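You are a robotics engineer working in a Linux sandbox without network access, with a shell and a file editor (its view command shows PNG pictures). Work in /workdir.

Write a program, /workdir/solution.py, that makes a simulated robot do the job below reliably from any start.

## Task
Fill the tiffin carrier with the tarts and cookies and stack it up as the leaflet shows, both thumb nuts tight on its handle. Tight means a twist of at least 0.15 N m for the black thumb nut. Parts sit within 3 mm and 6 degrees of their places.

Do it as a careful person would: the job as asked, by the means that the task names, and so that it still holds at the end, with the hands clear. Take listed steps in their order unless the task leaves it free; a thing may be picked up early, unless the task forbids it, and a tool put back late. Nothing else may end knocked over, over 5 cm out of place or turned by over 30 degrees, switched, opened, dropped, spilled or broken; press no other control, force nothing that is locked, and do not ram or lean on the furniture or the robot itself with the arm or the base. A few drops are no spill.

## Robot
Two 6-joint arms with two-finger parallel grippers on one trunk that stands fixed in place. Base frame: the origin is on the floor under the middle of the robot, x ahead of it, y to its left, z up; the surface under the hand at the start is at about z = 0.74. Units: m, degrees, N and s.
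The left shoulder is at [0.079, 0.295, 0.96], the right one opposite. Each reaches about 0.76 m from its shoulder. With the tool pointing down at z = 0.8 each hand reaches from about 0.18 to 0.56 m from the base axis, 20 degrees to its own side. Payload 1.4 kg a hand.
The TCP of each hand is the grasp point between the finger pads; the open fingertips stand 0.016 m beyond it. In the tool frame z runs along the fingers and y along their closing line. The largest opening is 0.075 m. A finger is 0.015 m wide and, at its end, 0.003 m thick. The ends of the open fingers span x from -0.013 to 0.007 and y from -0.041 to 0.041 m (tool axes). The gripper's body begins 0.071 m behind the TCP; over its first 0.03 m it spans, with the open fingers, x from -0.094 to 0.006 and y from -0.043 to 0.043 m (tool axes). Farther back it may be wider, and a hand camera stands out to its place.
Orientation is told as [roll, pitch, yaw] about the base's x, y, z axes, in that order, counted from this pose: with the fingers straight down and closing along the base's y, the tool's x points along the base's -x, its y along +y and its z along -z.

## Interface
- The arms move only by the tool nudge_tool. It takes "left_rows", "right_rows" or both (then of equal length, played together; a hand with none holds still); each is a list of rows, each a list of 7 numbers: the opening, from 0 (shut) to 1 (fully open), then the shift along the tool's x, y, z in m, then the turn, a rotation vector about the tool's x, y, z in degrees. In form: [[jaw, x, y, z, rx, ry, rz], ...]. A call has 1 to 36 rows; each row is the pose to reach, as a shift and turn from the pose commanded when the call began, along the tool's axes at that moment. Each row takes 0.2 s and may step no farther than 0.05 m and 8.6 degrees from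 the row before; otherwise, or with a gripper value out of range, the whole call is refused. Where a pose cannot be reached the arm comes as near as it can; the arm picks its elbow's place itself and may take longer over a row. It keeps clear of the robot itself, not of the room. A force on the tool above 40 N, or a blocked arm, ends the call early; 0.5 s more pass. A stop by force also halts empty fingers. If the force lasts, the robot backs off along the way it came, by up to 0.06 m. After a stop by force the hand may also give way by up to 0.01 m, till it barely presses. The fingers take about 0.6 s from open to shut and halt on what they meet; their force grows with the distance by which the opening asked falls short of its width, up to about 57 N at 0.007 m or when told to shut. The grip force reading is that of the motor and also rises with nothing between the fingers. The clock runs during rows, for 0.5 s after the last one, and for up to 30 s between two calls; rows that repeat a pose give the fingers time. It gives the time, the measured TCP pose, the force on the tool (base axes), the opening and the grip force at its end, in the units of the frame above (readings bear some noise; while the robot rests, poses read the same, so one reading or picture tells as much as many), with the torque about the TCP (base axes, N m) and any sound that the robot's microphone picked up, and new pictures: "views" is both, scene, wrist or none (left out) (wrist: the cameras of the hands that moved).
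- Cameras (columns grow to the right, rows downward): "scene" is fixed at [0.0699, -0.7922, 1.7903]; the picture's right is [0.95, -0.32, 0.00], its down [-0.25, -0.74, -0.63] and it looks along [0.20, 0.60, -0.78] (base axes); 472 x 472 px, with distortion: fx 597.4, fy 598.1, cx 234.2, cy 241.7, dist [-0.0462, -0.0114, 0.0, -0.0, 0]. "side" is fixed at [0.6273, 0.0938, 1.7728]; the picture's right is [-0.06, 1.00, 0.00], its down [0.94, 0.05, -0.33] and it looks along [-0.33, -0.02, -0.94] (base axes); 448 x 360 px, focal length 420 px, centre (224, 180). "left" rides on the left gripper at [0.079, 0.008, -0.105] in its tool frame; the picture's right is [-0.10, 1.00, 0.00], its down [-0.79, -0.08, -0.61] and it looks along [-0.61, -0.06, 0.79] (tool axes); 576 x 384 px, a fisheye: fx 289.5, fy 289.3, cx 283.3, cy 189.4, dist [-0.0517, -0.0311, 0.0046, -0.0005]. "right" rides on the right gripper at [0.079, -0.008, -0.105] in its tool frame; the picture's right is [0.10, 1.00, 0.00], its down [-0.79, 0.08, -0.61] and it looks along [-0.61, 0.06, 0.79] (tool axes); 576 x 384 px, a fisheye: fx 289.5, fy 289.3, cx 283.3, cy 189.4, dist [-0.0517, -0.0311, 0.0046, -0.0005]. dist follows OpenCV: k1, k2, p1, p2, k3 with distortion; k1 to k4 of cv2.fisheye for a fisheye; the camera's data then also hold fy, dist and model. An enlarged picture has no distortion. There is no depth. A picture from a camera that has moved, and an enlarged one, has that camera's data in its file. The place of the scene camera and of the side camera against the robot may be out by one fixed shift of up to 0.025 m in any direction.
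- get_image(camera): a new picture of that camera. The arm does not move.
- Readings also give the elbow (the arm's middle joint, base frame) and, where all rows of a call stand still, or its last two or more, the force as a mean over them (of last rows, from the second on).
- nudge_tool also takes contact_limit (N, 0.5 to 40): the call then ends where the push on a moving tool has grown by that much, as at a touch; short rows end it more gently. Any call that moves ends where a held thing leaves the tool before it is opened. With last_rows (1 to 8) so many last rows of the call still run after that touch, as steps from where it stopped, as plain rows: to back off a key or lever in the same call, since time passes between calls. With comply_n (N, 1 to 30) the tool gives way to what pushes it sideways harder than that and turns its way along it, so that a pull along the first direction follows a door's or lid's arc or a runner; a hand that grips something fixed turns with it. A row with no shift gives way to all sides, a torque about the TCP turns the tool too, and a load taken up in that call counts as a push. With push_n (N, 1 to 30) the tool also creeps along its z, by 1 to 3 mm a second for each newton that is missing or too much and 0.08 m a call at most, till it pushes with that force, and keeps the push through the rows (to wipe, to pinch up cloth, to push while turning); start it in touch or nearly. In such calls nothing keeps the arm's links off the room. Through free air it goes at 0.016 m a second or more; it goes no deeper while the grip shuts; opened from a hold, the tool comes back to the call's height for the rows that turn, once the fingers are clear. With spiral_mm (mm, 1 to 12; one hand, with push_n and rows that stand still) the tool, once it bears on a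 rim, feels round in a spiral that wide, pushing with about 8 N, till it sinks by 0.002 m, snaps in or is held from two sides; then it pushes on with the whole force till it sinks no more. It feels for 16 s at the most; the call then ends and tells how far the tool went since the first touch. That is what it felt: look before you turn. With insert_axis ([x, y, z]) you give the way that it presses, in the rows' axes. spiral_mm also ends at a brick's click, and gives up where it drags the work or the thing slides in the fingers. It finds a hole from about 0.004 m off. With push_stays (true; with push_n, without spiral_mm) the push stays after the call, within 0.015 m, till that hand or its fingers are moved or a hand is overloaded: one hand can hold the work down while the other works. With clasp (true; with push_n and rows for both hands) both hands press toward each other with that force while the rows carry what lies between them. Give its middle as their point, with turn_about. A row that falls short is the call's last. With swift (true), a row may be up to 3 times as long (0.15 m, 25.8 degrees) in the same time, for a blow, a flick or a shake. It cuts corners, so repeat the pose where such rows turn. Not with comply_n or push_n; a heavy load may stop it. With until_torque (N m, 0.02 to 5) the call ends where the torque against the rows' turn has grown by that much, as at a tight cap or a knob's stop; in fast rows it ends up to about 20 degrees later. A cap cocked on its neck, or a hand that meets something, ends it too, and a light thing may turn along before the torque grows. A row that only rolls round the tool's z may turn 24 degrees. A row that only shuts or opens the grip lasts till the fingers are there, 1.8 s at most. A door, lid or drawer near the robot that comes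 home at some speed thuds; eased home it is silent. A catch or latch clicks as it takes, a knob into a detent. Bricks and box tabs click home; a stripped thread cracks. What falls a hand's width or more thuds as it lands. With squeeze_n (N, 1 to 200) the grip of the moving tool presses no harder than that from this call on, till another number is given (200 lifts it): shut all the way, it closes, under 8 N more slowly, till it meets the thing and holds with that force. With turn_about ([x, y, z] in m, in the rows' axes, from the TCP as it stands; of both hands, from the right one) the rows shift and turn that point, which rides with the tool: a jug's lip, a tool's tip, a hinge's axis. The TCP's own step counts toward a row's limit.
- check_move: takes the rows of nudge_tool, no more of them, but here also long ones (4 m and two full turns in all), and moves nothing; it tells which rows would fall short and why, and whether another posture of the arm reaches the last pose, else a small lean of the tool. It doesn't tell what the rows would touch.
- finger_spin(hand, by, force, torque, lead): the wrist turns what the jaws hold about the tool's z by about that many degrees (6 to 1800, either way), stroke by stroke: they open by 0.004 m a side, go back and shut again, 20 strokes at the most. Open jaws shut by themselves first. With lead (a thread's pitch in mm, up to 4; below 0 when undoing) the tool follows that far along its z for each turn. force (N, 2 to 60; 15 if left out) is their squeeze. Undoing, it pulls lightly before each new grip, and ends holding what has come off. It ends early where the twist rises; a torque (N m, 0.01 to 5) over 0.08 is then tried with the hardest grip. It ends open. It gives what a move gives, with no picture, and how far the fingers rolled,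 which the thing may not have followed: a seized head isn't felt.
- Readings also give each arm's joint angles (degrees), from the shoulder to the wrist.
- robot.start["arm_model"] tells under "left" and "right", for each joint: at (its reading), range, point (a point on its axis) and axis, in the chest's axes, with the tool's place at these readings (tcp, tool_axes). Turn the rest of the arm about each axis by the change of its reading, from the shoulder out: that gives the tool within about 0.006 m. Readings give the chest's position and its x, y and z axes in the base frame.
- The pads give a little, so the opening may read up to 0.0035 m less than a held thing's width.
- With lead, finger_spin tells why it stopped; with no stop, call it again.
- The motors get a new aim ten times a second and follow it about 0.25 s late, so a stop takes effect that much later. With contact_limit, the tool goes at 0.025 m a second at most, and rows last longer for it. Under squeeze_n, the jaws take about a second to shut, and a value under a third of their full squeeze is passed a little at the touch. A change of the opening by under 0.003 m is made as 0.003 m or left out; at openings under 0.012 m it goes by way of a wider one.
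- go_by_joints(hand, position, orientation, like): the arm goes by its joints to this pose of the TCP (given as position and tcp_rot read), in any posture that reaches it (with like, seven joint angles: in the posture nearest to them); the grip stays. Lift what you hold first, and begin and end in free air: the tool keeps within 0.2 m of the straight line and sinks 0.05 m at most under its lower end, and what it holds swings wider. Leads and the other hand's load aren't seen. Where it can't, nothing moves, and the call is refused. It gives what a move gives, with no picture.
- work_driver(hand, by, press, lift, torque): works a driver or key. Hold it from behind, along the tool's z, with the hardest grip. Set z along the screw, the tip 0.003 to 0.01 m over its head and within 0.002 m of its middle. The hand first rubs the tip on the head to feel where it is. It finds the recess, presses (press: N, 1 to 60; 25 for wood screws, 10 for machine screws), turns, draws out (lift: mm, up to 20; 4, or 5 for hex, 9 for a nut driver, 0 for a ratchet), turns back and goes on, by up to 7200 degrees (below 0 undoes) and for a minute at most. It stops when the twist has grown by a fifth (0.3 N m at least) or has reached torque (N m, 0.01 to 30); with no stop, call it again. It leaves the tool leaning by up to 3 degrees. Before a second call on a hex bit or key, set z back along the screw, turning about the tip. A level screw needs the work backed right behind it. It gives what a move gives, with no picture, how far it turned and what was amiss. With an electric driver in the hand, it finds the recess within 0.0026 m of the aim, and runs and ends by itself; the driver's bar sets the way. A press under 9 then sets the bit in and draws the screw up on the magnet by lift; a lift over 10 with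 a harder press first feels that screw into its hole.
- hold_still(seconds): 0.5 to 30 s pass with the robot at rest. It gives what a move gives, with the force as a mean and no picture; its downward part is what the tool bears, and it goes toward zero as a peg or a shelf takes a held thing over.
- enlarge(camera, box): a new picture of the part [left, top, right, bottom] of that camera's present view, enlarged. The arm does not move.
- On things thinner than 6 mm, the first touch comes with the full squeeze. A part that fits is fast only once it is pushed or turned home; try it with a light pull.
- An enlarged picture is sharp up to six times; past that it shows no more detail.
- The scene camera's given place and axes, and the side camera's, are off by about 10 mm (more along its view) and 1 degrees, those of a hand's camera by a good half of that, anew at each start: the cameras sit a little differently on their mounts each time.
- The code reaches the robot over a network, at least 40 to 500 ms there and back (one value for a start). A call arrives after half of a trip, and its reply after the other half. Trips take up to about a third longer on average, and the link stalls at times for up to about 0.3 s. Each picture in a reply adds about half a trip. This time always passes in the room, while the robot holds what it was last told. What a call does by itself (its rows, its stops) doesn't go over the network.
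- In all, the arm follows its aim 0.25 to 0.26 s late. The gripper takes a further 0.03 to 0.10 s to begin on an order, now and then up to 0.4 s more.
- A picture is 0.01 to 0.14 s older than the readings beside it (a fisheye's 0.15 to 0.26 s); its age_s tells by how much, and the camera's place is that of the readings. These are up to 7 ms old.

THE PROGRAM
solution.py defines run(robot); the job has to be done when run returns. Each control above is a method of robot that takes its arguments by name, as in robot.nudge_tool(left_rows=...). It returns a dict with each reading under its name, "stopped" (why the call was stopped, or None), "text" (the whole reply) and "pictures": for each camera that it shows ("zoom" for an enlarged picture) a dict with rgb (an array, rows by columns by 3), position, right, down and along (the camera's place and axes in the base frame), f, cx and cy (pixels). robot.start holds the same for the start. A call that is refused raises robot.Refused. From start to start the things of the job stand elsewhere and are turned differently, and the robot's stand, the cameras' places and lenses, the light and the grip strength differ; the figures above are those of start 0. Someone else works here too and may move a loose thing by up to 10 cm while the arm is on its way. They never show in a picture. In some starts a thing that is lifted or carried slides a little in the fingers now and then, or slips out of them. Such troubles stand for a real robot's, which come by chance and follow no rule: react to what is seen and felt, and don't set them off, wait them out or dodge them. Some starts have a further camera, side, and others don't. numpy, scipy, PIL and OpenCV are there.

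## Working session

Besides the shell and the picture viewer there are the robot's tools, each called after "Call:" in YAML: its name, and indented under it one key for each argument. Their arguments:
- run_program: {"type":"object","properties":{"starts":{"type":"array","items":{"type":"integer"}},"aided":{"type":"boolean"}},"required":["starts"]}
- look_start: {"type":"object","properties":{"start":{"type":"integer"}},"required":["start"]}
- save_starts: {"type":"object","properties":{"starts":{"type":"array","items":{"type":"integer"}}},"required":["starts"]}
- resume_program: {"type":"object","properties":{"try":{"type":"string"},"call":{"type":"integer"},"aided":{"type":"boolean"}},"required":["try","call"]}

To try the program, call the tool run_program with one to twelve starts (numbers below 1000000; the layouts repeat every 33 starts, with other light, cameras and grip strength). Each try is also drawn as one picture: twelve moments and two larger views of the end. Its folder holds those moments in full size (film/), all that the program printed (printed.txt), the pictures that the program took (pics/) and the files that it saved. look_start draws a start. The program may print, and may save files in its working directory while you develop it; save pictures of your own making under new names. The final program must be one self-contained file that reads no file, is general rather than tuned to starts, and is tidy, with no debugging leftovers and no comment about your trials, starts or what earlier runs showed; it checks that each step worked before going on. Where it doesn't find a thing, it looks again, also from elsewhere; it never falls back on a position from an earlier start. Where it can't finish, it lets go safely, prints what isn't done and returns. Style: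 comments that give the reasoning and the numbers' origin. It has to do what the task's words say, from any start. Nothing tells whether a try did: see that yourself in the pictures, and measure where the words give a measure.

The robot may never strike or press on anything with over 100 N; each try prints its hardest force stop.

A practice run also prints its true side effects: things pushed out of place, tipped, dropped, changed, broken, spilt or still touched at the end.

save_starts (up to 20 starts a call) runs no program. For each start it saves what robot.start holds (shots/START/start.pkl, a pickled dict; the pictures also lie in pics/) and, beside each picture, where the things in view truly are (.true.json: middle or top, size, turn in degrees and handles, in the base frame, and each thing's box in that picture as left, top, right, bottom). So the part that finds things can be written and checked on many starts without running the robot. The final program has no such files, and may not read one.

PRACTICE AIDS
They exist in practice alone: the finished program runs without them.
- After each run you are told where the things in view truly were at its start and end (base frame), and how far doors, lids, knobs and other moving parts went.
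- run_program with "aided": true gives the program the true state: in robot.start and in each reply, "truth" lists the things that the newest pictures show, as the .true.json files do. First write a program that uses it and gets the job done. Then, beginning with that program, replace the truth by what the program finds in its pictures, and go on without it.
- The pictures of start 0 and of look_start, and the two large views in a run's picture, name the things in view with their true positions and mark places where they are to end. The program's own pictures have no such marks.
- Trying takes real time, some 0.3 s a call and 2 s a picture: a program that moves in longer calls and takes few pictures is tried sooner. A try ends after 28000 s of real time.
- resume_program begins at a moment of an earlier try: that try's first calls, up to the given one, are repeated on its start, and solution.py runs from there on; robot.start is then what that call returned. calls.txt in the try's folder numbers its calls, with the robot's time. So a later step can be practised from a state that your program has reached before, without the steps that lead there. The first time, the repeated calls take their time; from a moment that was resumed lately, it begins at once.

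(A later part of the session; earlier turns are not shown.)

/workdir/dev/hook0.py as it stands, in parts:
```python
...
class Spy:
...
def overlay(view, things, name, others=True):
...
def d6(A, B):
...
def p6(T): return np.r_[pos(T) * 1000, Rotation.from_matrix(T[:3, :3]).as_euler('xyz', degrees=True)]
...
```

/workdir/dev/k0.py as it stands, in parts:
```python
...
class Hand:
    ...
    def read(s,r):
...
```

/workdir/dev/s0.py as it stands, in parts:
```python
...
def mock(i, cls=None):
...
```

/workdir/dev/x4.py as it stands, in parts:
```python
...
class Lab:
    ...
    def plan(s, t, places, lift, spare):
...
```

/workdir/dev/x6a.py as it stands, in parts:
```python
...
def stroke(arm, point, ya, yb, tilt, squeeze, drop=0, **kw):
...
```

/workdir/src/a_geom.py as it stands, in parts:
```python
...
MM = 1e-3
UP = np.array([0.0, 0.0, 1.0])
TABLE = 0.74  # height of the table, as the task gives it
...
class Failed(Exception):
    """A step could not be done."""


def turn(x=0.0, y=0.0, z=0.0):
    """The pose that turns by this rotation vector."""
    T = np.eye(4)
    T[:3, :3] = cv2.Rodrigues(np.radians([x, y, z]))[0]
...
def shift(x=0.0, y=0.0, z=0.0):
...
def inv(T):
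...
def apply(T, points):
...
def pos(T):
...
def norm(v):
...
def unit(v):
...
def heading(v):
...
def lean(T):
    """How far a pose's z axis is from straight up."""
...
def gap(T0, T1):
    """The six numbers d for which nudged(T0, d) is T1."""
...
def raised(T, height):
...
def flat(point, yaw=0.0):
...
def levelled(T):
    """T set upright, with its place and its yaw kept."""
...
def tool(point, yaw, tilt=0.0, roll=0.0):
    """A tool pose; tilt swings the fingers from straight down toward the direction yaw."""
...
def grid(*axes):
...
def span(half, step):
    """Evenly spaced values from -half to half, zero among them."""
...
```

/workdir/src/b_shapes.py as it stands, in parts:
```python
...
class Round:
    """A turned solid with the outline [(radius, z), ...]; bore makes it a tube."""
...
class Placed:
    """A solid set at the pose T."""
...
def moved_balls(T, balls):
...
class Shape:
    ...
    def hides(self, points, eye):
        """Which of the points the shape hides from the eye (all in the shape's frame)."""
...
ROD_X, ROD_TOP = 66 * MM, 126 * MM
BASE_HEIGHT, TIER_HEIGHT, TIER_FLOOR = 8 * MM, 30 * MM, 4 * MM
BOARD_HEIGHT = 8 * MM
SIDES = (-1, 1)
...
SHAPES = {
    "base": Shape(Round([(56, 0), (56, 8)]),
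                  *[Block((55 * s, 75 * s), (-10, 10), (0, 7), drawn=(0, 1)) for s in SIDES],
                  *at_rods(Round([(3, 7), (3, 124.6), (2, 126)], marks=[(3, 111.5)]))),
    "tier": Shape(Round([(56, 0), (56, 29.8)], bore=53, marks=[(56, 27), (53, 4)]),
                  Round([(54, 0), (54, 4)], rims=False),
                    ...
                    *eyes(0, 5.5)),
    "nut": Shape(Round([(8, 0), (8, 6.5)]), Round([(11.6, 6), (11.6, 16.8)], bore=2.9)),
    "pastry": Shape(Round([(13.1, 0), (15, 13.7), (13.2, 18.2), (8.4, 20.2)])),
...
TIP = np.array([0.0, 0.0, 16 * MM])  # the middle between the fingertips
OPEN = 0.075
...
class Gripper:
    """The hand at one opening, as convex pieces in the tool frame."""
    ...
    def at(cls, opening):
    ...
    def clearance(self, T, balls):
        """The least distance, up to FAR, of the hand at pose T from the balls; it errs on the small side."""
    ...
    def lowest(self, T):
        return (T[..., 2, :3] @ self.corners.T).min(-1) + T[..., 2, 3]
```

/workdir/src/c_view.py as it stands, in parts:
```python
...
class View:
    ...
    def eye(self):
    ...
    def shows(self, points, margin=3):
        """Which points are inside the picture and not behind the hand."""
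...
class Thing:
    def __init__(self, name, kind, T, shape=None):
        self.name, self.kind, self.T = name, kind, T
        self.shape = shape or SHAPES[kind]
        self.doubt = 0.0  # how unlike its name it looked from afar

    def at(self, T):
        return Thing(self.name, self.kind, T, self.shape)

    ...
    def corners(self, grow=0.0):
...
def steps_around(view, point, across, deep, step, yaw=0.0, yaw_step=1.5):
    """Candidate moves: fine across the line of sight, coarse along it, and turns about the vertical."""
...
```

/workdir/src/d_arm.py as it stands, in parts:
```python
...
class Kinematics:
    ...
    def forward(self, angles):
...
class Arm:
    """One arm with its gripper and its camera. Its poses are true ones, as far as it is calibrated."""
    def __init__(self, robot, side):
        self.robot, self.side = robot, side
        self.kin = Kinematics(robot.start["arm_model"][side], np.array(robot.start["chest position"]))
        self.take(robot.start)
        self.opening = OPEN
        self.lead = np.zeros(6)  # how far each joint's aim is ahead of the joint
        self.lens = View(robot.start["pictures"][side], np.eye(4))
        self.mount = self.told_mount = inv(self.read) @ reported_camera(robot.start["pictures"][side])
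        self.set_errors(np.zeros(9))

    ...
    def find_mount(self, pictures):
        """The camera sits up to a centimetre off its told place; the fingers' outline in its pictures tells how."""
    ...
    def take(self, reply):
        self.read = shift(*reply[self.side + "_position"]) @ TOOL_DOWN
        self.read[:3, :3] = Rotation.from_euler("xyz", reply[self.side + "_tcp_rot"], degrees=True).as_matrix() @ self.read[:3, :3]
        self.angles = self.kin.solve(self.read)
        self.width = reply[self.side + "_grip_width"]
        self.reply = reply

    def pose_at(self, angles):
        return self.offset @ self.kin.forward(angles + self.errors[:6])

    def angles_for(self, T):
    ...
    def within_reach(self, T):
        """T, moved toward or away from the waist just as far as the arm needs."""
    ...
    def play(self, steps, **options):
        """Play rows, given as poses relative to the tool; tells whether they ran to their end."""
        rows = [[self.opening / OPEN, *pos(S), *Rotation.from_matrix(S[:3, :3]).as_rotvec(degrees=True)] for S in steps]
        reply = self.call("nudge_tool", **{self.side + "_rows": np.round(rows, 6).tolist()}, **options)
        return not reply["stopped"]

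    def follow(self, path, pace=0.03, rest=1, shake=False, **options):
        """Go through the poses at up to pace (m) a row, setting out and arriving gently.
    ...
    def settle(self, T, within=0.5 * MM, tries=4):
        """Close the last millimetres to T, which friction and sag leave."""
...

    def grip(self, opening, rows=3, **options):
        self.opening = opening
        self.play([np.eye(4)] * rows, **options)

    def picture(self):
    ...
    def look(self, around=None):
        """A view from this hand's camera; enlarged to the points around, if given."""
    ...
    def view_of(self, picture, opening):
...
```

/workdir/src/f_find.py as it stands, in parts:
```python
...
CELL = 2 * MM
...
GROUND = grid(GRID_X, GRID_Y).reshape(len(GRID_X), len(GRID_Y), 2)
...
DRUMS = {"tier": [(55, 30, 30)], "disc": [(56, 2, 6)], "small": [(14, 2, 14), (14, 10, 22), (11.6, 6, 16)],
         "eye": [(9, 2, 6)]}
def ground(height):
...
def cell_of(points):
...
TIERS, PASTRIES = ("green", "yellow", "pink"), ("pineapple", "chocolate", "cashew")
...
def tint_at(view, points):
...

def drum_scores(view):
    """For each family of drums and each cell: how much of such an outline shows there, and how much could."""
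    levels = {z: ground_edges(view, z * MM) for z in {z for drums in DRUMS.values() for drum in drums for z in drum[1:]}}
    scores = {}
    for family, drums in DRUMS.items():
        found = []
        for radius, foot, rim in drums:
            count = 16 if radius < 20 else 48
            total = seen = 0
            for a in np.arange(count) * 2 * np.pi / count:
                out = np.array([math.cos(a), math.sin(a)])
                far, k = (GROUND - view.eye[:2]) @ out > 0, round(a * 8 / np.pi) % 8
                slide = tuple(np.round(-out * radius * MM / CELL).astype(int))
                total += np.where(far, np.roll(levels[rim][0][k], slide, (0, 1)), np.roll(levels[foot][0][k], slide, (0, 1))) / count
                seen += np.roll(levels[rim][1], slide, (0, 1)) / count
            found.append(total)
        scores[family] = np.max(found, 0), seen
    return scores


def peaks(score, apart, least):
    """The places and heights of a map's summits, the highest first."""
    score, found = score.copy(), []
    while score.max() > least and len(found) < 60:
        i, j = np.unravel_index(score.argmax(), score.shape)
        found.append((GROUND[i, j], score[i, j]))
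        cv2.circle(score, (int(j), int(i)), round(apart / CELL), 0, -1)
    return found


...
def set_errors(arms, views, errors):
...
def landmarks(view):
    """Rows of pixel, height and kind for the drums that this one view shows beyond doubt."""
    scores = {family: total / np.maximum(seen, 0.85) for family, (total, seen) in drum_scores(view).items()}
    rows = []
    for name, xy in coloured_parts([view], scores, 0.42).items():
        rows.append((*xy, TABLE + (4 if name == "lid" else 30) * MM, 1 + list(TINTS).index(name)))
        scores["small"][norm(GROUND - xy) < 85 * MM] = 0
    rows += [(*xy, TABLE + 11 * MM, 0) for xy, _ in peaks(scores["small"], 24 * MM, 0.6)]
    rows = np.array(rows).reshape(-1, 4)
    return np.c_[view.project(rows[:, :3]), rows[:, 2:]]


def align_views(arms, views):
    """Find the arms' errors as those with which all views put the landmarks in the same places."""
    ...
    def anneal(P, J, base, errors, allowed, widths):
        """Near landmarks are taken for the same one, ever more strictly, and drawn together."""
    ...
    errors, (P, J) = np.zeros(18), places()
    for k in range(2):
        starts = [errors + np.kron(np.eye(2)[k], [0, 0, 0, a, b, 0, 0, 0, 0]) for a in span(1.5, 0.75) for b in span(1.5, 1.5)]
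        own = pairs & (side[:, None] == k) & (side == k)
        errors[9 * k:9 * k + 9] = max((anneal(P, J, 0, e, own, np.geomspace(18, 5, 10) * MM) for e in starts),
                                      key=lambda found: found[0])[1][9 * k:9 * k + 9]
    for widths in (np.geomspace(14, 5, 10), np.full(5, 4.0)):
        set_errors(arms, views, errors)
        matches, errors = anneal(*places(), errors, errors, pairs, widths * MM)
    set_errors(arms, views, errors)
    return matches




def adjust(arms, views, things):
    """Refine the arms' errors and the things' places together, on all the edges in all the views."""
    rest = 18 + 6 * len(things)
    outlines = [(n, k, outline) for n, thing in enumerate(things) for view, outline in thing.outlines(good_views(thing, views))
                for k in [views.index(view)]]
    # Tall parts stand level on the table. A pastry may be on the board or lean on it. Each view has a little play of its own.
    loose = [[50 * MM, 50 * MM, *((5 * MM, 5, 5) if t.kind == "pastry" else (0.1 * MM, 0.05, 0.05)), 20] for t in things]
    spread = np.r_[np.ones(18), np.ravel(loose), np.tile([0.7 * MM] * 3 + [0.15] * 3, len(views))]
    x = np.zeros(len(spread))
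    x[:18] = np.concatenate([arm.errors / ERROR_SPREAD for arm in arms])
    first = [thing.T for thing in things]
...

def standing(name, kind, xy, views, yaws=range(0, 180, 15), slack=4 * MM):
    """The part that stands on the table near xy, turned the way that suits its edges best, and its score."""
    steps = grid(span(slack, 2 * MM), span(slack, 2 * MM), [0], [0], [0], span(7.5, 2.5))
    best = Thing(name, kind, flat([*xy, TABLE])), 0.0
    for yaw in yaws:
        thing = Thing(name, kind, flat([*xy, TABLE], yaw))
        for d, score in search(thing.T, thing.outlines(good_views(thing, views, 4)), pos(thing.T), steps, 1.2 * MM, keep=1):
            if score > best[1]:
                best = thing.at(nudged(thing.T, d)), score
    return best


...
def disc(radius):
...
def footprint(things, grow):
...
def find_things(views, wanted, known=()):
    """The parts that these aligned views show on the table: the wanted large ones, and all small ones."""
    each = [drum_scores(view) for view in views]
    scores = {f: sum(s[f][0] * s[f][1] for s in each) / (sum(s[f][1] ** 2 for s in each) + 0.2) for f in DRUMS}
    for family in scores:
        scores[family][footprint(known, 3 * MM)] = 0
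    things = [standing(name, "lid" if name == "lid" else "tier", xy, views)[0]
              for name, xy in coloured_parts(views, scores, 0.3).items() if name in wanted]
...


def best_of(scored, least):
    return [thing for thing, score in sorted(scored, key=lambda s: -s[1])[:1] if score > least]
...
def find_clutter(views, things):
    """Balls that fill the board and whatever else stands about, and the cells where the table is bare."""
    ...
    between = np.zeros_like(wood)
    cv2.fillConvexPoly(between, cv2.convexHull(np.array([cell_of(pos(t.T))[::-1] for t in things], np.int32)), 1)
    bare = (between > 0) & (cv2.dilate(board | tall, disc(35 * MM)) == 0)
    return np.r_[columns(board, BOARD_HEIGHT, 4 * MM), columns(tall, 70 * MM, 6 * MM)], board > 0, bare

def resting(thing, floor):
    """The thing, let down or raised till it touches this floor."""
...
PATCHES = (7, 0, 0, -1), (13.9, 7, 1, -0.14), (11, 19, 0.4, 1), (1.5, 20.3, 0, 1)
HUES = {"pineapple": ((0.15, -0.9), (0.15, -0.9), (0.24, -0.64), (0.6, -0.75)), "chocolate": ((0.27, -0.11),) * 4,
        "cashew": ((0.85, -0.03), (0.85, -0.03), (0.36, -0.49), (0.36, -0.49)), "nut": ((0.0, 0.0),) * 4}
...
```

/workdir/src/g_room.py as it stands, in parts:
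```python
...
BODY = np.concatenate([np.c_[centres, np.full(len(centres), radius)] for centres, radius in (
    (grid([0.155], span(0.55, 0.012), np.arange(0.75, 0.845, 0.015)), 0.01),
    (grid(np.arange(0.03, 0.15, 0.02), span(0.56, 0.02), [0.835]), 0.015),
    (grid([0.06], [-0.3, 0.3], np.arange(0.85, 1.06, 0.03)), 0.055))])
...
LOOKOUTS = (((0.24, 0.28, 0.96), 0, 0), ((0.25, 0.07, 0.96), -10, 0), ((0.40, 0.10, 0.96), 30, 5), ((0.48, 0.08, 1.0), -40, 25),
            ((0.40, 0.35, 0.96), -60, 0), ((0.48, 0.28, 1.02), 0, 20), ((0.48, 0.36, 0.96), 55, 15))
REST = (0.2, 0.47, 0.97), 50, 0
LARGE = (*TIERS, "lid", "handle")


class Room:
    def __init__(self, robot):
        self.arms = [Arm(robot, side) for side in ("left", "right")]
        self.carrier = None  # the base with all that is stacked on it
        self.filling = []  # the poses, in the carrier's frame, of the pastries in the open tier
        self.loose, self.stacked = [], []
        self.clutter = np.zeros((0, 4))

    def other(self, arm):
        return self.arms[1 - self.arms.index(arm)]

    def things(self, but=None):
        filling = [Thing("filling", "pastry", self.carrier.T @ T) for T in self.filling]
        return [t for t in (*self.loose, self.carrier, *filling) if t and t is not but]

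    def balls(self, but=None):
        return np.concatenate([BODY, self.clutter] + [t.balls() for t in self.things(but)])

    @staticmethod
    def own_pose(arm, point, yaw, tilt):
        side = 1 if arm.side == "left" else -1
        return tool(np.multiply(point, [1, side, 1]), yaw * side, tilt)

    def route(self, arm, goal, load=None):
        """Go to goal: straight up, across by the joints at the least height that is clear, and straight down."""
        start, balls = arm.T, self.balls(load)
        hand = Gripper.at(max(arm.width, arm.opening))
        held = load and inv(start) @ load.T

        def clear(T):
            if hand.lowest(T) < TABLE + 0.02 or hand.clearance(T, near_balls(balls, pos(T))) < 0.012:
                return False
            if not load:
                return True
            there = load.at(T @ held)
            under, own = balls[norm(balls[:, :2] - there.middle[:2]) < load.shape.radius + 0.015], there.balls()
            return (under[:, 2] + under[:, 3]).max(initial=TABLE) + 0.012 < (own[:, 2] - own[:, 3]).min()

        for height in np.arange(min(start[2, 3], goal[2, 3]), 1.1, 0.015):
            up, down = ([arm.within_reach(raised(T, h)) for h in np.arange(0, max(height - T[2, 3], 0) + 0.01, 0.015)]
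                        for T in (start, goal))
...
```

```bash
cd /workdir && cp -r src /tmp/src_bak_026 && python - <<'E'
import re
def sub(fn, a, b, n=1):
    s = open(fn).read(); assert s.count(a) >= 1, (fn, a); open(fn, 'w').write(s.replace(a, b) if n == 0 else s.replace(a, b, n))
sub('src/a_geom.py', '''    """A step could not be done."""
''', '''    """A step could not be done."""


class Lost(Failed):
    """A part is not where it was believed to be."""
''')
sub('src/b_shapes.py', 'Round([(11.6, 6), (11.6, 16.8)], bore=2.9)', 'Round([(11.85, 6), (11.85, 17)], bore=3.2)')
sub('src/b_shapes.py', '''        return (T[..., 2, :3] @ self.corners.T).min(-1) + T[..., 2, 3]
''', '''        """How low the hand may come at T, allowing for its tilt being off by 1.7 degrees."""
        return (T[..., 2, :3] @ self.corners.T - 0.03 * norm(self.corners - TIP)).min(-1) + T[..., 2, 3]
''')
sub('src/c_view.py', '''        self.doubt = 0.0  # how unlike its name it looked from afar
''', '''        self.doubt = 0.0  # how unlike its name it looked from afar
        self.small = kind in ("pastry", "nut")
        self.examined = not self.small  # whether its name and its way up are known
''')
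sub('src/d_arm.py', '''        self.take(robot.start)
        self.opening = OPEN
''', '''        self.load = self.held = self.grasp = None  # the part in the hand, its pose in the tool frame, and how it was taken
        self.take(robot.start)
        self.opening = OPEN
''')
sub('src/d_arm.py', '''        self.reply = reply

''', '''        self.reply = reply
        if self.load:
            self.load.T = self.T @ self.held

''')
sub('src/d_arm.py', '''        return not reply["stopped"]
''', '''        if self.load and "left the tool" in (reply["stopped"] or ""):
            name, self.load = self.load.name, None
            raise Lost("the %s slipped from the fingers" % name)
        return not reply["stopped"]
''')
sub('src/d_arm.py', '''    def grip(self, opening''', '''    def play_poses(self, start, poses, **options):
        """Move the aim as from start through the poses; unlike follow, this keeps up any push that is on."""
        aims = [self.kin.forward(angles) for angles in self.angles_for(np.array([start, *poses]))]
        return self.play([inv(aims[0]) @ T for T in aims[1:]], **options)

    def grip(self, opening''')
sub('src/f_find.py', '"pineapple": ((0.15, -0.9), (0.15, -0.9), (0.24, -0.64), (0.6, -0.75))', '"pineapple": ((0.15, -0.9), (0.15, -0.9), (0.24, -0.64), (0.55, -0.81))')
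# standing() takes a thing; the carrier is found again by its present shape
sub('src/f_find.py', '''def standing(name, kind, xy, views, yaws=range(0, 180, 15), slack=4 * MM):
    """The part that stands on the table near xy, turned the way that suits its edges best, and its score."""
    steps = grid(span(slack, 2 * MM), span(slack, 2 * MM), [0], [0], [0], span(7.5, 2.5))
    best = Thing(name, kind, flat([*xy, TABLE])), 0.0
    for yaw in yaws:
        thing = Thing(name, kind, flat([*xy, TABLE], yaw))
''', '''def standing(name, kind, xy, views, yaws=range(0, 180, 15), shape=None):
    """The part that stands on the table near xy, turned the way that suits its edges best, and its score."""
    steps = grid(span(4 * MM, 2 * MM), span(4 * MM, 2 * MM), [0], [0], [0], span(7.5, 2.5))
    best = Thing(name, kind, flat([*xy, TABLE]), shape), 0.0
    for yaw in yaws:
        thing = Thing(name, kind, flat([*xy, TABLE], yaw), shape)
''')
sub('src/f_find.py', 'def drum_scores(view):', 'def drum_scores(view, families):')
sub('src/f_find.py', 'for drums in DRUMS.values() for drum', 'for drums in families.values() for drum')
sub('src/f_find.py', '    for family, drums in DRUMS.items():\n        found', '    for family, drums in families.items():\n        found')
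sub('src/f_find.py', 'in drum_scores(view).items()}', 'in drum_scores(view, DRUMS).items()}')
sub('src/f_find.py', '''def peaks(score''', '''def joint_scores(views, families):
    each = [drum_scores(view, families) for view in views]
    return {f: sum(s[f][0] * s[f][1] for s in each) / (sum(s[f][1] ** 2 for s in each) + 0.2) for f in families}


def peaks(score''')
sub('src/f_find.py', '''    each = [drum_scores(view) for view in views]
    scores = {f: sum(s[f][0] * s[f][1] for s in each) / (sum(s[f][1] ** 2 for s in each) + 0.2) for f in DRUMS}
''', '''    scores = joint_scores(views, DRUMS)
''')
sub('src/f_find.py', '''def best_of(''', '''def find_again(carrier, top, views):
    """The carrier, stacked up to top, at its last place or as far from it as a person would move it."""
    near = norm(GROUND - pos(carrier.T)[:2]) < 0.15
    score = joint_scores(views, {"carrier": [(56, 2, round(top / MM))]})["carrier"] * near
    places = [pos(carrier.T)[:2]] + [xy for xy, _ in peaks(score, 30 * MM, 0.2)[:3]]
    return best_of([standing("base", "base", xy, views, shape=carrier.shape) for xy in places], 0.3)


def best_of(''')
sub('src/f_find.py', '''    cv2.fillConvexPoly(between, cv2.convexHull(np.array([cell_of(pos(t.T))[::-1] for t in things], np.int32)), 1)
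    bare = (between > 0) & (cv2.dilate(board | tall, disc(35 * MM)) == 0)
''', '''    cv2.fillConvexPoly(between, cv2.convexHull(np.argwhere(own)[:, ::-1].astype(np.int32)), 1)
    bare = (between > 0) & (board == 0) & (cv2.dilate(tall, disc(20 * MM)) == 0)
''')
sub('src/f_find.py', '''    return matches




def adjust''', '''

def adjust''')
sub('src/f_find.py', 'matches, errors = anneal(*places(), errors, errors, pairs, widths * MM)', 'errors = anneal(*places(), errors, errors, pairs, widths * MM)[1]')
E
cat > src/e_grasp.py <<'E'
# ---------------------------------------------------------------------------------------------
# Grasps, and how well an arm can make them.
# ---------------------------------------------------------------------------------------------
class Grasp:
    """The tool's pose in a part's frame, with the pads' point depth (mm) behind the tips at point (mm)."""

    def __init__(self, point, yaw, tilt, depth, width, spare, roll=0.0, cost=0.0):
        self.T = tool(np.array(point) * MM, yaw, tilt, roll) @ shift(z=depth * MM - TIP[2])
        self.width, self.opening = width * MM, min(OPEN, (width + spare) * MM)
        self.parting = (width + spare / 2) * MM  # enough to let go
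        self.cost = cost


def righting(z, width):
    """Grasps from every side, for a small part that lies on its side or on its head."""
    return [Grasp((0, 0, z), 0, tilt, depth, width, 12, cost=cost)
            for tilt in range(-180, 180, 5) if abs(tilt - 15) > 35 for depth, cost in ((5.5, 1), (3.5, 2.5))]


TILTS = (0, 10, 20, 30, 40, 47)  # at 50 degrees the camera is down on the table
GRASPS = {
    # The bare base is light enough to be carried by the top of a rod.
    "base": [Grasp((ROD_X / MM, 0, 105), yaw, tilt, 5, 6, 22, cost=abs(abs(yaw) - 90) / 45)
             for yaw in (-135, -110, -90, -70, 70, 90, 110, 135, 180) for tilt in TILTS],
    # A tier is pinched by a divider, clear of the crossing one, with the tips' lower corner 1 mm over the floor.
    "tier": [Grasp(turn(z=yaw)[:3, :3] @ [along, 0, 5 + 5.5 * math.sin(math.radians(tilt))], yaw, tilt, 0, 3, 16)
             for yaw in (0, 90) for tilt in TILTS for along in (-15, 19) if along < 0 or tilt >= 20],
    "lid": [Grasp((0, 0, 19.5), yaw, tilt, 7, 19.6, 16) for yaw in range(0, 180, 15) for tilt in TILTS],
    "handle": [Grasp((0, 0, 47), 90, tilt, 10, 57.6, 16) for tilt in TILTS]
              + [Grasp((0, 0, 49.5), 0, tilt, 8, 18, 16, cost=0.5) for tilt in TILTS],
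    "nut": [Grasp((0, 0, 12), 0, tilt, 6, 23.7, 14) for tilt in TILTS] + righting(11.5, 23.7),
    # A pastry is held by the rim of its cup. The cup's wall leans by 8 degrees, so the hand may, too.
    "pastry": [Grasp((0, 0, 13.4), 0, tilt, 5.5, 29.4, 12, roll, cost=abs(roll) / 20)
               for tilt in (-20, -10, *TILTS) for roll in (-8, 0, 8)] + righting(12, 29.4),
}
# A pastry keeps a dent from about 7 N on; 200 N lifts the limit.
SQUEEZE = {"pastry": 3, "nut": 30}
ROUND = np.array([turn(z=yaw) for yaw in range(0, 360, 15)])
SYMMETRIES = {kind: ROUND if kind in ("nut", "pastry") else ROUND[::12] for kind in SHAPES}
SLIMMEST = tool([0, 0, 0], 0, 20)[2, :3]  # the tool's direction along which the fingers taper evenly


def near_balls(balls, point, reach=0.27):
    return balls[(norm(balls[:, :3] - point) < reach) & (balls[:, 2] + balls[:, 3] > point[2] - 0.03)]


def in_sight(eye, point, balls):
    """Whether nothing taller than a tier stands between the eye and a small part at point."""
    balls = balls[balls[:, 2] > point[2] + 0.025]
    way = point - eye
    along = np.clip((balls[:, :3] - eye) @ way / (way @ way), 0, 1)
    return (norm(balls[:, :3] - eye - along[:, None] * way) > balls[:, 3] + along * 0.012).all()


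def best_pose(arm, poses, opening, balls, lift, extra=0.0, watched=None):
    """The cost and the index of the cheapest of these tool poses; the cost grows as room and reach run out."""
    hand = Gripper.at(opening)
    above = hand.lowest(poses) > TABLE
    if not above.any():
        return np.inf, None
    angles, margin = arm.angles_for(poses), np.minimum(arm.margin(poses), arm.margin(raised(poses, lift)))
    costs = extra + (np.maximum(16 - margin, 0) / 12) ** 2 + ((angles[:, 4] - 90) / 45) ** 2 + (angles[:, 5] / 130) ** 2
    costs += 2 * (1 - poses[:, 2, :3] @ SLIMMEST) + 0.4 * np.minimum(abs(angles - arm.angles).max(1) / 40, 1)
    costs[(margin < 0) | ~above] = np.inf
    best = np.inf, None
    for i in np.argsort(costs):
        if costs[i] >= best[0]:
            break
        room = hand.clearance(poses[i], balls)
        cost = costs[i] + (max(7 * MM - room, 0) / (2.5 * MM)) ** 2
        if watched is not None and cost < best[0]:
            cost += 6 * sum(not in_sight(pos(raised(poses[i], h) @ arm.mount), watched, balls) for h in (lift, lift / 3))
        if room > -MM and cost < best[0]:
            best = cost, i
    return best


E
python - <<'E'
fn='/workdir/src/g_room.py'; s=open(fn).read()
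s=s[:s.index('class Room:')]+'''class Room:
    def __init__(self, robot):
        self.arms = [Arm(robot, side) for side in ("left", "right")]
        self.carrier = None  # the base with all that is stacked on it
        self.stacked = []  # the names of those parts
        self.filling = []  # the poses, in the carrier's frame, of the pastries in the open tier
        self.loose = []
        self.clutter, self.board, self.bare = np.zeros((0, 4)), None, None

    def other(self, arm):
        return self.arms[1 - self.arms.index(arm)]

    def things(self, but=None):
        filling = [Thing("filling", "pastry", self.carrier.T @ T) for T in self.filling]
        return [t for t in (self.carrier, *self.loose, *filling) if t and t is not but]

    def balls(self, but=None):
        return np.concatenate([BODY, self.clutter] + [t.balls() for t in self.things(but)])

    def neighbours(self, thing):
        """The things that may hide a piece of this one."""
        return [t for t in self.things(thing) if norm(t.middle - thing.middle) < t.shape.radius + thing.shape.radius + 0.06]

    def in_carrier(self, thing):
        return thing is not self.carrier and norm((thing.middle - pos(self.carrier.T))[:2]) < 50 * MM

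    def floor_under(self, thing):
        if self.in_carrier(thing) and self.stacked and self.stacked[-1] in TIERS:
            return self.carrier.T[2, 3] + LEVELS[self.stacked[-1]] + TIER_FLOOR
        return TABLE + BOARD_HEIGHT * self.board[cell_of(thing.middle)]

    @staticmethod
    def own_pose(arm, point, yaw, tilt):
        side = 1 if arm.side == "left" else -1
        return tool(np.multiply(point, [1, side, 1]), yaw * side, tilt)

    def route(self, arm, goal):
        """Go to goal: straight up, across by the joints at the least height that is clear, and straight down."""
        start, load, balls = arm.T, arm.load, self.balls(arm.load)
        hand = Gripper.at(max(arm.width, arm.opening))

        def clear(T):
            if hand.lowest(T) < TABLE + 0.02 or hand.clearance(T, near_balls(balls, pos(T))) < 0.012:
                return False
            if not load:
                return True
            there = load.at(T @ arm.held)
            under, own = balls[norm(balls[:, :2] - there.middle[:2]) < load.shape.radius + 0.015], there.balls()
            return (under[:, 2] + under[:, 3]).max(initial=TABLE) + 0.012 < (own[:, 2] - own[:, 3]).min()

        for height in np.arange(min(start[2, 3], goal[2, 3]), 1.1, 0.015):
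            up, down = ([arm.within_reach(raised(T, h)) for h in np.arange(0, max(height - T[2, 3], 0) + 0.01, 0.015)]
                        for T in (start, goal))
            a, b = arm.angles_for(up[-1]), arm.angles_for(down[-1])
            across = [arm.pose_at(angles) for angles in np.linspace(a, b, 2 + int(abs(b - a).max() / 2.5))]
            if all(map(clear, across)):
                break
        else:
            raise Failed("there is no clear way for the %s hand" % arm.side)
        if not arm.follow(up[1:] + across[1:] + down[:0:-1][1:] + [goal], rest=0, shake=True):
            raise Failed("the %s hand was stopped on its way: %s" % (arm.side, arm.reply["stopped"]))

    def go(self, arm, goal):
        """Go to goal with the other hand out of the way."""
        self.park(self.other(arm))
        d = gap(arm.T, goal)
        if norm(d[:3]) < 0.012 and norm(d[3:]) < 10:
            arm.follow([goal], rest=0, shake=True)
        else:
            self.route(arm, goal)

    def park(self, arm):
        rest = self.own_pose(arm, *REST)
        if norm(pos(rest) - pos(arm.T)) > 0.03:
            self.route(arm, rest)

    def tour(self, sway):
        """A picture from each lookout; sway shifts them all, for another look."""
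        pictures = []
        for arm in self.arms:
            arm.opening = OPEN
            for point, yaw, tilt in LOOKOUTS:
                self.go(arm, arm.within_reach(self.own_pose(arm, np.add(point, [0, 0.04 * sway, 0]), yaw + 20 * sway, tilt)))
                pictures.append((arm, arm.picture()))
        return pictures

    def first_survey(self):
        """Calibrate the cameras and the arms, and find everything."""
        pictures = []
        for sway in (0, 1, -1):
            pictures += self.tour(sway)
            for arm in self.arms:
                arm.find_mount([picture for owner, picture in pictures if owner is arm])
                arm.set_errors(np.zeros(9))
            views = [arm.view_of(picture, OPEN) for arm, picture in pictures]
            align_views(self.arms, views)
            found = find_things(views, ("base", *LARGE))
            if sum(not t.small for t in found) == 6:
                break
        sure = [t for t in found if t.doubt < SURE]
        if not any(t.name == "base" for t in sure):
            raise Failed("the carrier's base is not to be seen")
        adjust(self.arms, views, sure)
        self.carrier = next(t for t in found if t.name == "base")
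        self.clutter, self.board, self.bare = find_clutter(views, sure)
        self.take_stock([t for t in found if t is not self.carrier])

    def survey(self, sway):
        """Find again all that stands on the table."""
        views = [arm.view_of(picture, OPEN) for arm, picture in self.tour(sway)]
        top = LEVELS[(*LARGE, "nut")[min(len(self.stacked), 3)]]
        for carrier in find_again(self.carrier, top, views):
            self.carrier.T = min(carrier.T @ SYMMETRIES["base"], key=lambda T: norm(gap(T, self.carrier.T)[3:]))
        self.take_stock(find_things(views, [name for name in LARGE if name not in self.stacked], [self.carrier]))

    def take_stock(self, found):
        self.loose = found
        for thing in found:
            if thing.small:
                thing.T = flat([*pos(thing.T)[:2], self.floor_under(thing)])


'''
s=s.replace('''LARGE = (*TIERS, "lid", "handle")
''','''LARGE = (*TIERS, "lid", "handle")
# Where each part's underside comes to lie, above the base's.
LEVELS = {name: z * MM for name, z in zip((*LARGE, "nut"), (8, 38, 68, 97.6, 105.3, 111.1))}
SURE = 0.2  # a small part's doubt stays under this unless it lies oddly
''')
open(fn,'w').write(s)
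E
cat > src/h_plan.py <<'E'
# ---------------------------------------------------------------------------------------------
# Choosing the arm, the grasp and, where one move will not do, a place on the table in between.
# ---------------------------------------------------------------------------------------------
HOVER, CLOSE = 45 * MM, 14 * MM  # the heights over a grasp from which the part is looked at
MIDDLE = np.array([0.41, 0.0])  # here both hands reach well from many sides
# A small part let go at up to 24 degrees falls upright. One that stood on its head is laid on its side first.
LEANS = {0: 0, 12: 0.7, 24: 3, 82: 25, 88: 26, 94: 28, 100: 34}
# The places of the pastries: in the middle of each of a tier's four compartments, 31.5 mm from its axis.
COMPARTMENTS = [shift(a * 22.3 * MM, b * 22.3 * MM, TIER_FLOOR) for a in SIDES for b in SIDES]


class Move:
    """An arm takes a part that stands at the pose start and sets it at end."""

    def __init__(self, cost=np.inf, arm=None, grasp=None, start=None, end=None):
        self.cost, self.arm, self.grasp, self.start, self.end = cost, arm, grasp, start, end


class Planner(Room):
    def takes(self, thing, T):
        """All the ways to take the thing at pose T, the cheapest first."""
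        middle, starts, moves = thing.at(T).middle, T @ SYMMETRIES[thing.kind], []
        balls = self.balls(thing)
        balls = near_balls(balls, pos(T)) if thing.small else balls
        for arm in self.arms:
            for grasp in GRASPS[thing.kind]:
                opening = grasp.parting if self.in_carrier(thing.at(T)) and thing.small else grasp.opening
                cost, i = best_pose(arm, starts @ grasp.T, opening, balls, HOVER, grasp.cost, middle if thing.small else None)
                if i is not None:
                    moves.append(Move(cost, arm, grasp, starts[i]))
        return sorted(moves, key=lambda move: move.cost)

    def best_move(self, thing, takes, ends, rise, extra=0.0):
        """The cheapest move to one of the poses ends, to which the thing comes down from rise above."""
        balls, best = near_balls(self.balls(thing), pos(ends[0]), 0.33), Move()
        for take in takes:
            if take.cost >= best.cost:
                break
            cost, i = best_pose(take.arm, ends @ take.grasp.T, take.grasp.parting, balls, rise, extra)
            if take.cost + cost < best.cost:
                best = Move(take.cost + cost, take.arm, take.grasp, take.start, ends[i])
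        return best

    def free_places(self, thing, yaws, count):
        """Rows of cost and pose for places on the bare table with room for the thing, the nearest to the middle first."""
        free = self.bare & ~footprint([t for t in self.things(thing) if not self.in_carrier(t)], 0)
        room = cv2.distanceTransform(free.astype(np.uint8), cv2.DIST_L2, 5) * CELL
        spots, rows = GROUND[::4, ::4][room[::4, ::4] > 0.03], []
        for yaw, cost in yaws.items():
            balls = moved_balls(turn(z=yaw), thing.shape.balls[::3])
            spare = (room[cell_of(spots[:, None] + balls[:, :2])] - balls[:, 3]).min(1)
            costs = cost + (norm(spots - MIDDLE) / 0.08) ** 2 + (np.maximum(0.035 - spare, 0) / 0.015) ** 2
            rows += [(c, flat([*xy, TABLE], yaw)) for c, xy in zip(costs[spare > 0.012], spots[spare > 0.012])]
        chosen = []
        for cost, T in sorted(rows, key=lambda row: row[0]):
            if len(chosen) < count and all(norm(gap(T, other) * [25, 25, 0, 0, 0, 0.04]) > 1 for _, other in chosen):
                chosen.append((cost, T))
        return chosen

    def move_aside(self, thing, takes, ends, rise):
        """The best move to the table, costed with the move from there to one of the poses ends."""
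        poses, extra, best = SYMMETRIES[thing.kind], 0.0, Move()
        if thing.small:
            leaning = [resting(thing.at(turn(y=s * a) @ shift(*-thing.shape.middle)), 0).T for a in LEANS for s in SIDES]
            poses, extra = np.concatenate([ROUND @ T for T in leaning]), np.repeat(list(LEANS.values()), 2 * len(ROUND))
        yaws = dict.fromkeys([0] if thing.small else range(0, 180, 30), 0.0)
        for cost, place in self.free_places(thing, yaws, 8):
            move = self.best_move(thing, takes, place @ poses, HOVER, extra)
            if move.cost < best.cost:
                move.cost += 0.1 * cost + self.best_move(thing, self.takes(thing, place), ends, rise).cost
                best = min(best, move, key=lambda m: m.cost)
        return best

    def viewpoints(self, point):
        """Arms and poses from which to look steeply down on a point: the best, then others from other sides."""
        poses = np.concatenate([shift(*point) @ ROUND @ tool([0, 0, h], 0, tilt) for h in (0.05, 0.08, 0.12) for tilt in TILTS])
        balls, extra = near_balls(self.balls(), point, 0.4), np.zeros(len(poses))
        while True:
            options = []
            for arm in self.arms:
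                sight = (poses @ arm.mount)[:, :3, 3] - point
                steep = 8 * (1 - unit(sight)[:, 2]) + 10 * norm(sight)
                options.append((*best_pose(arm, poses, 2 * HOVER / 2, balls, 0.0, extra + steep, point), arm))
            cost, i, arm = min(options, key=lambda option: option[0])
            if i is None:
                return
            yield arm, poses[i]
            extra[poses[:, :3, 1] @ poses[i, :3, 1] > 0.7] = np.inf


E
cat > src/i_hand.py <<'E'
# ---------------------------------------------------------------------------------------------
# Picking up and setting down, each step checked by eye.
# ---------------------------------------------------------------------------------------------
SEEN = 0.35  # true fits have edges under 0.5 to 0.9 of their outline, false ones under less than 0.3


def refit(thing, view, spread, steps, others=()):
    """Fit the thing to the view (spread in mm and degrees); it stays as it was if the view doesn't bear it out."""
    T, support = fit(thing, [view], np.multiply(spread, [MM, MM, MM, 1, 1, 1]), others, steps)
    if support > SEEN:
        thing.T = T
    return support > SEEN


def level_steps(half):
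    return grid(span(half, MM), span(half, MM), [0], [0], [0], [0])


class Handler(Planner):
    def refit_standing(self, thing, view):
        """Refit a part that stands where it was last seen; from another posture it seems up to 8 mm off."""
        others = self.neighbours(thing)
        if not thing.small:
            thing.T = levelled(thing.T) if lean(thing.T) < 4 else thing.T
            return refit(thing, view, [5, 5, 4, 0.7, 0.7, 3], steps_around(view, thing.middle, 9 * MM, 9 * MM, MM, 4.5), others)
        if lean(thing.T) < 9:
            thing.T = flat([*pos(thing.T)[:2], self.floor_under(thing)], heading(thing.T[:3, 0]))
            return refit(thing, view, [5, 5, 1, 1, 1, 1], level_steps(9 * MM), others)
        return refit(thing, view, [5, 5, 1.5, 3, 3, 3], level_steps(9 * MM), others)

    def refit_carrier(self, view):
        if not self.refit_standing(self.carrier, view):
            raise Lost("the carrier is not at its place")

    def inspect(self, arm, thing):
        """Find out what a small part is and how it lies, if need be from further sides; forget it if there is none."""
        found, viewpoints = [], self.viewpoints(thing.middle)
        while arm:
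            view = arm.look(thing.corners(14 * MM))
            found.append(examine(thing, [view], self.floor_under(thing), self.neighbours(thing)))
            seen, score, lead = max(found, key=lambda f: f[1] + min(f[2], 0.15))
            if score > 0.5 and lead > 0.08 or len(found) == (3 if score > 0.25 else 2):
                break
            arm, pose = next(viewpoints, (None, None)) if len(found) > 1 else self.other_side(viewpoints, arm.T)
            if arm:
                self.go(arm, pose)
        if score > 0.3:
            thing.name, thing.T, thing.examined, thing.doubt = seen.name, seen.T, True, 0.0
            return
        self.loose.remove(thing)
        if thing.doubt < SURE:
            raise Lost("the %s is not at its place" % thing.name)

    @staticmethod
    def other_side(viewpoints, T):
        return next(((arm, pose) for arm, pose in viewpoints if pose[:3, 1] @ T[:3, 1] < 0.8), (None, None))

    def pick(self, thing, move):
        """Take the thing up. Gives False, with nothing touched, if a look calls for a new plan."""
        arm, grasp = move.arm, move.grasp
        inside = thing.small and self.in_carrier(thing)
        thing.T, arm.opening = move.start, grasp.parting if inside else grasp.opening
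        self.go(arm, raised(thing.T @ grasp.T, HOVER))
        if not thing.examined:
            self.inspect(arm, thing)
            return False
        for height in (CLOSE, 0.0):
            view = arm.look(np.r_[thing.corners(10 * MM), self.carrier.corners()] if inside else thing.corners(10 * MM))
            if inside:
                self.refit_carrier(view)
            if not self.refit_standing(thing, view):
                arm.follow([raised(arm.T, HOVER - CLOSE)])
                if not thing.small:
                    raise Lost("the %s is not at its place" % thing.name)
                thing.examined = False
                return False
            goal = raised(thing.T @ grasp.T, height)
            if not arm.follow([goal], pace=0.01, rest=0, shake=True):
                raise Failed("the hand met something over the %s" % thing.name)
            arm.settle(goal, within=1.2 * MM if height else 0.8 * MM)
        arm.grip(0, rows=4, squeeze_n=SQUEEZE.get(thing.kind, 200))
        # The pads give by up to 3.5 mm and a pastry by as much again.
        if not -(9 if thing.kind == "pastry" else 4) * MM < arm.width - grasp.width < 3 * MM:
            arm.grip(grasp.opening)
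            raise Failed("the fingers did not close on the %s" % thing.name)
        arm.load, arm.held, arm.grasp, low = thing, inv(arm.T) @ thing.T, grasp, arm.T
        arm.follow([raised(low, HOVER)], pace=0.012)
        if not self.refit_load(arm, arm.look(thing.corners(8 * MM))):
            arm.follow([low], pace=0.01)
            self.let_go(arm)
            raise Lost("the %s did not come up with the hand" % thing.name)
        return True

    def refit_load(self, arm, view):
        """Find the part in the hand, where it may have slid."""
        thing = arm.load
        spin = {"pastry": 6, "nut": 0.5}.get(thing.kind, 3)
        steps = steps_around(view, thing.middle, 6 * MM, 6 * MM, MM, 0 if thing.small else 3)
        if not refit(thing, view, [3, 3, 3, spin, spin, spin], steps, self.neighbours(thing)):
            return False
        held = inv(arm.T) @ thing.T
        if thing.small:  # its tilt is seen too roughly to steer by
            held[:3, :3] = arm.held[:3, :3]
        arm.held, thing.T = held, arm.T @ held
        return True

    def let_go(self, arm):
        """Open the fingers no wider than it takes, and rise."""
        arm.load = None
        for more in (0, 3 * MM, 6 * MM):
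            arm.grip(arm.grasp.parting + more)
            if arm.width > arm.grasp.parting - 1.5 * MM:
                break
        arm.follow([raised(arm.T, HOVER)], pace=0.01, rest=0, shake=True)

    def put_down(self, arm, place):
        """Set the part in the hand on the table, having seen that the place is still bare."""
        thing = arm.load
        self.go(arm, raised(place, HOVER) @ inv(arm.held))
        view = arm.look(np.r_[thing.corners(8 * MM), thing.at(place).corners(15 * MM)])
        self.refit_load(arm, view)
        points = ground(0)[footprint([thing.at(place)], 6 * MM)]
        for other in self.things():
            points = points[~other.shape.hides(apply(inv(other.T), points), apply(inv(other.T), view.eye))]
        points = points[view.shows(points)]
        # A part that has come there would colour over 200 square mm.
        if len(points) and (norm(tint_at(view, points)[:, :2]) > 0.2).sum() * CELL ** 2 > 200 * MM ** 2:
            self.bare = self.bare & ~footprint([thing.at(place)], 0)
            raise Lost("something lies where the %s was to go" % thing.name)
        goal = place @ inv(arm.held)
        arm.follow([raised(goal, 3 * MM)], pace=0.01, rest=0, shake=True)
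        arm.settle(goal, within=MM, tries=2)
        self.let_go(arm)
        thing.T, thing.examined = place, not thing.small

    def choose(self, name):
        """The part of this name to be taken next, or else the small part most likely to have been misnamed."""
        named = [t for t in self.loose if t.name == name]
        if named:
            return min(named, key=lambda t: (not self.in_carrier(t), not t.examined, t.doubt))
        doubtful = [t for t in self.loose if not t.examined and t.doubt > SURE / 2 and name not in LARGE]
        if not doubtful:
            raise Lost("no %s is to be seen" % name)
        return max(doubtful, key=lambda t: t.doubt)

    def fetch(self, name, places, rise):
        """Take up a part of this name so that it can go to one of these places in the carrier; gives the arm and the place."""
        for _ in range(14):
            thing = self.choose(name)
            takes = self.takes(thing, thing.T)
            ends = np.concatenate([self.carrier.T @ place @ SYMMETRIES[thing.kind] for place in places])
            move = direct = self.best_move(thing, takes, ends, rise)
            if not thing.examined and takes:
                move = direct if direct.arm else takes[0]
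            elif direct.cost > 12:  # two easy moves and the trouble of the second cost about that much
                aside = self.move_aside(thing, takes, ends, rise)
                move = aside if aside.cost + 4 < direct.cost else direct
            if not move.arm:
                self.loose.remove(thing) if thing.doubt > SURE else None
                raise Failed("no hand can bring the %s to its place" % name)
            end = move.end is not None and inv(self.carrier.T) @ move.end
            if self.pick(thing, move):
                if move is direct:
                    return move.arm, end
                self.put_down(move.arm, move.end)
        raise Failed("the %s could not be taken" % name)


E
cat > src/j_job.py <<'E'
# ---------------------------------------------------------------------------------------------
# The job.
# ---------------------------------------------------------------------------------------------
HOLES = {"tier": 21 * MM, "lid": 0.0, "handle": 0.0, "nut": 0.0}  # how high up on a part its holes begin
IN_PLACE = 2.2 * MM  # the task's 3 mm, less the error of a fit


def stack_on(shape, kind, T):
    return Shape(*shape.solids, *[Placed(solid, T) for solid in SHAPES[kind].solids])


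class Stacker(Handler):
    def look_at_work(self, arm):
        """Find the part in the hand and the carrier in one picture, so that the arm's errors cancel between them."""
        thing = arm.load
        near = self.carrier.balls()[:, :3]
        view = arm.look(np.r_[thing.corners(6 * MM), near[near[:, 2] > thing.T[2, 3] - 0.07]])
        if not self.refit_load(arm, view):
            raise Failed("the %s is not to be seen in the hand" % thing.name)
        self.refit_carrier(view)

    def aim(self, arm, place, height=0.0):
        """The tool pose that brings the part in the hand height over its place in the carrier."""
        return self.carrier.T @ raised(place, height) @ inv(arm.held)

    def misses(self, thing, place):
        """By how much each of the part's holes is off its rod's tip, in the carrier's frame."""
        holes = np.array([[ROD_X * s, 0, HOLES[thing.kind]] for s in ((0,) if thing.small else SIDES)])
        return apply(inv(self.carrier.T) @ thing.T, holes) - np.c_[apply(place, holes)[:, :2], np.full(len(holes), ROD_TOP)]

    def thread(self, arm, place):
        """Get the part's holes over the tips of the rods."""
        thing = arm.load
        tips = ROD_TOP - HOLES[thing.kind] - place[2, 3]
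        self.go(arm, self.aim(arm, place, tips + 8 * MM))
        self.look_at_work(arm)
        for attempt in range(8):
            for _ in range(3):
                arm.follow([self.aim(arm, place, tips + 3 * MM)], pace=0.005, rest=0, shake=True)
                self.look_at_work(arm)
                if norm(self.misses(thing, place)[:, :2]).max() < 0.9 * MM:
                    break
            # Press 5 mm past the tips, which takes 6 N. A circling that dies away finds a hole just missed.
            radius = 3 * MM if thing.small else min(attempt, 2) * MM
            start, d = arm.T, gap(thing.T, self.carrier.T @ raised(place, tips - 5 * MM))[:3]
            circles = radius * np.r_[0, 0, 0.6, np.linspace(1, 0.15, 16 if radius else 2), 0]
            arm.play_poses(start, [shift(*d * min(1, (k + 1) / 3)) @ shift(r * math.cos(1.1 * k), r * math.sin(1.1 * k)) @ start
                                   for k, r in enumerate(circles)])
            self.look_at_work(arm)
            if self.misses(thing, place)[:, 2].max() < -2.2 * MM:
                return
        raise Failed("the %s would not go onto the rods" % thing.name)

    def stack(self, name):
        """Put a tier, the lid or the handle on."""
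        kind = "tier" if name in TIERS else name
        arm, place = self.fetch(name, [shift(z=LEVELS[name])], ROD_TOP - HOLES[kind] - LEVELS[name] + 0.01)
        thing = arm.load
        self.thread(arm, place)
        for _ in range(4):
            arm.follow([self.aim(arm, place, 2 * MM)], pace=0.006, contact_limit=12)
            self.look_at_work(arm)
            if (inv(self.carrier.T) @ thing.T)[2, 3] < LEVELS[name] + 5 * MM:
                break
        arm.follow([self.aim(arm, place, -1.5 * MM)], pace=0.004)
        self.let_go(arm)
        self.check_stacked(arm, thing, place)

    def check_stacked(self, arm, thing, place):
        thing.T = self.carrier.T @ place
        view = arm.look(self.carrier.corners())
        whole = Thing("base", "base", self.carrier.T, stack_on(self.carrier.shape, thing.kind, place))
        refit(whole, view, [4, 4, 4, 0.7, 0.7, 2], steps_around(view, whole.middle, 5 * MM, 6 * MM, MM, 1.5))
        self.carrier.T, thing.T = whole.T, whole.T @ place
        refit(self.carrier, view, [1, 1, 2, 0.3, 0.3, 0.5], None, [thing])
        seen = refit(thing, view, [1, 1, 4, 2, 2, 1], grid([0], [0], span(12 * MM, MM), [0], [0], [0]), [self.carrier])
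        d = gap(self.carrier.T @ place, thing.T)
        if not seen or norm(d[:3]) > 3 * MM or norm(d[3:]) > 3:
            raise Failed("the %s does not sit in its place" % thing.name)
        self.loose.remove(thing)
        self.stacked.append(thing.name)
        self.carrier.shape, self.filling = whole.shape, []

    def free_compartments(self):
        places = [raised(T, LEVELS[self.stacked[-1]]) for T in COMPARTMENTS]
        return [T for T in places if all(norm(pos(T) - pos(other)) > 0.015 for other in self.filling)]

    def fill(self, name):
        """Put one pastry into the open tier."""
        arm, place = self.fetch(name, self.free_compartments(), 0.04)
        thing = arm.load
        self.go(arm, self.aim(arm, place, 32 * MM))
        self.look_at_work(arm)
        arm.settle(self.aim(arm, place, 32 * MM), within=1.5 * MM)
        arm.follow([self.aim(arm, place, 4 * MM)], pace=0.008, rest=0, shake=True)
        for _ in range(3):
            self.look_at_work(arm)
            miss = norm(gap(thing.T, self.carrier.T @ place)[:2])
            arm.follow([self.aim(arm, place, 0.5 * MM)], pace=0.004, rest=0, shake=True)
            arm.settle(self.aim(arm, place, 0.5 * MM), within=0.7 * MM, tries=2)
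            if miss < 1.5 * MM:
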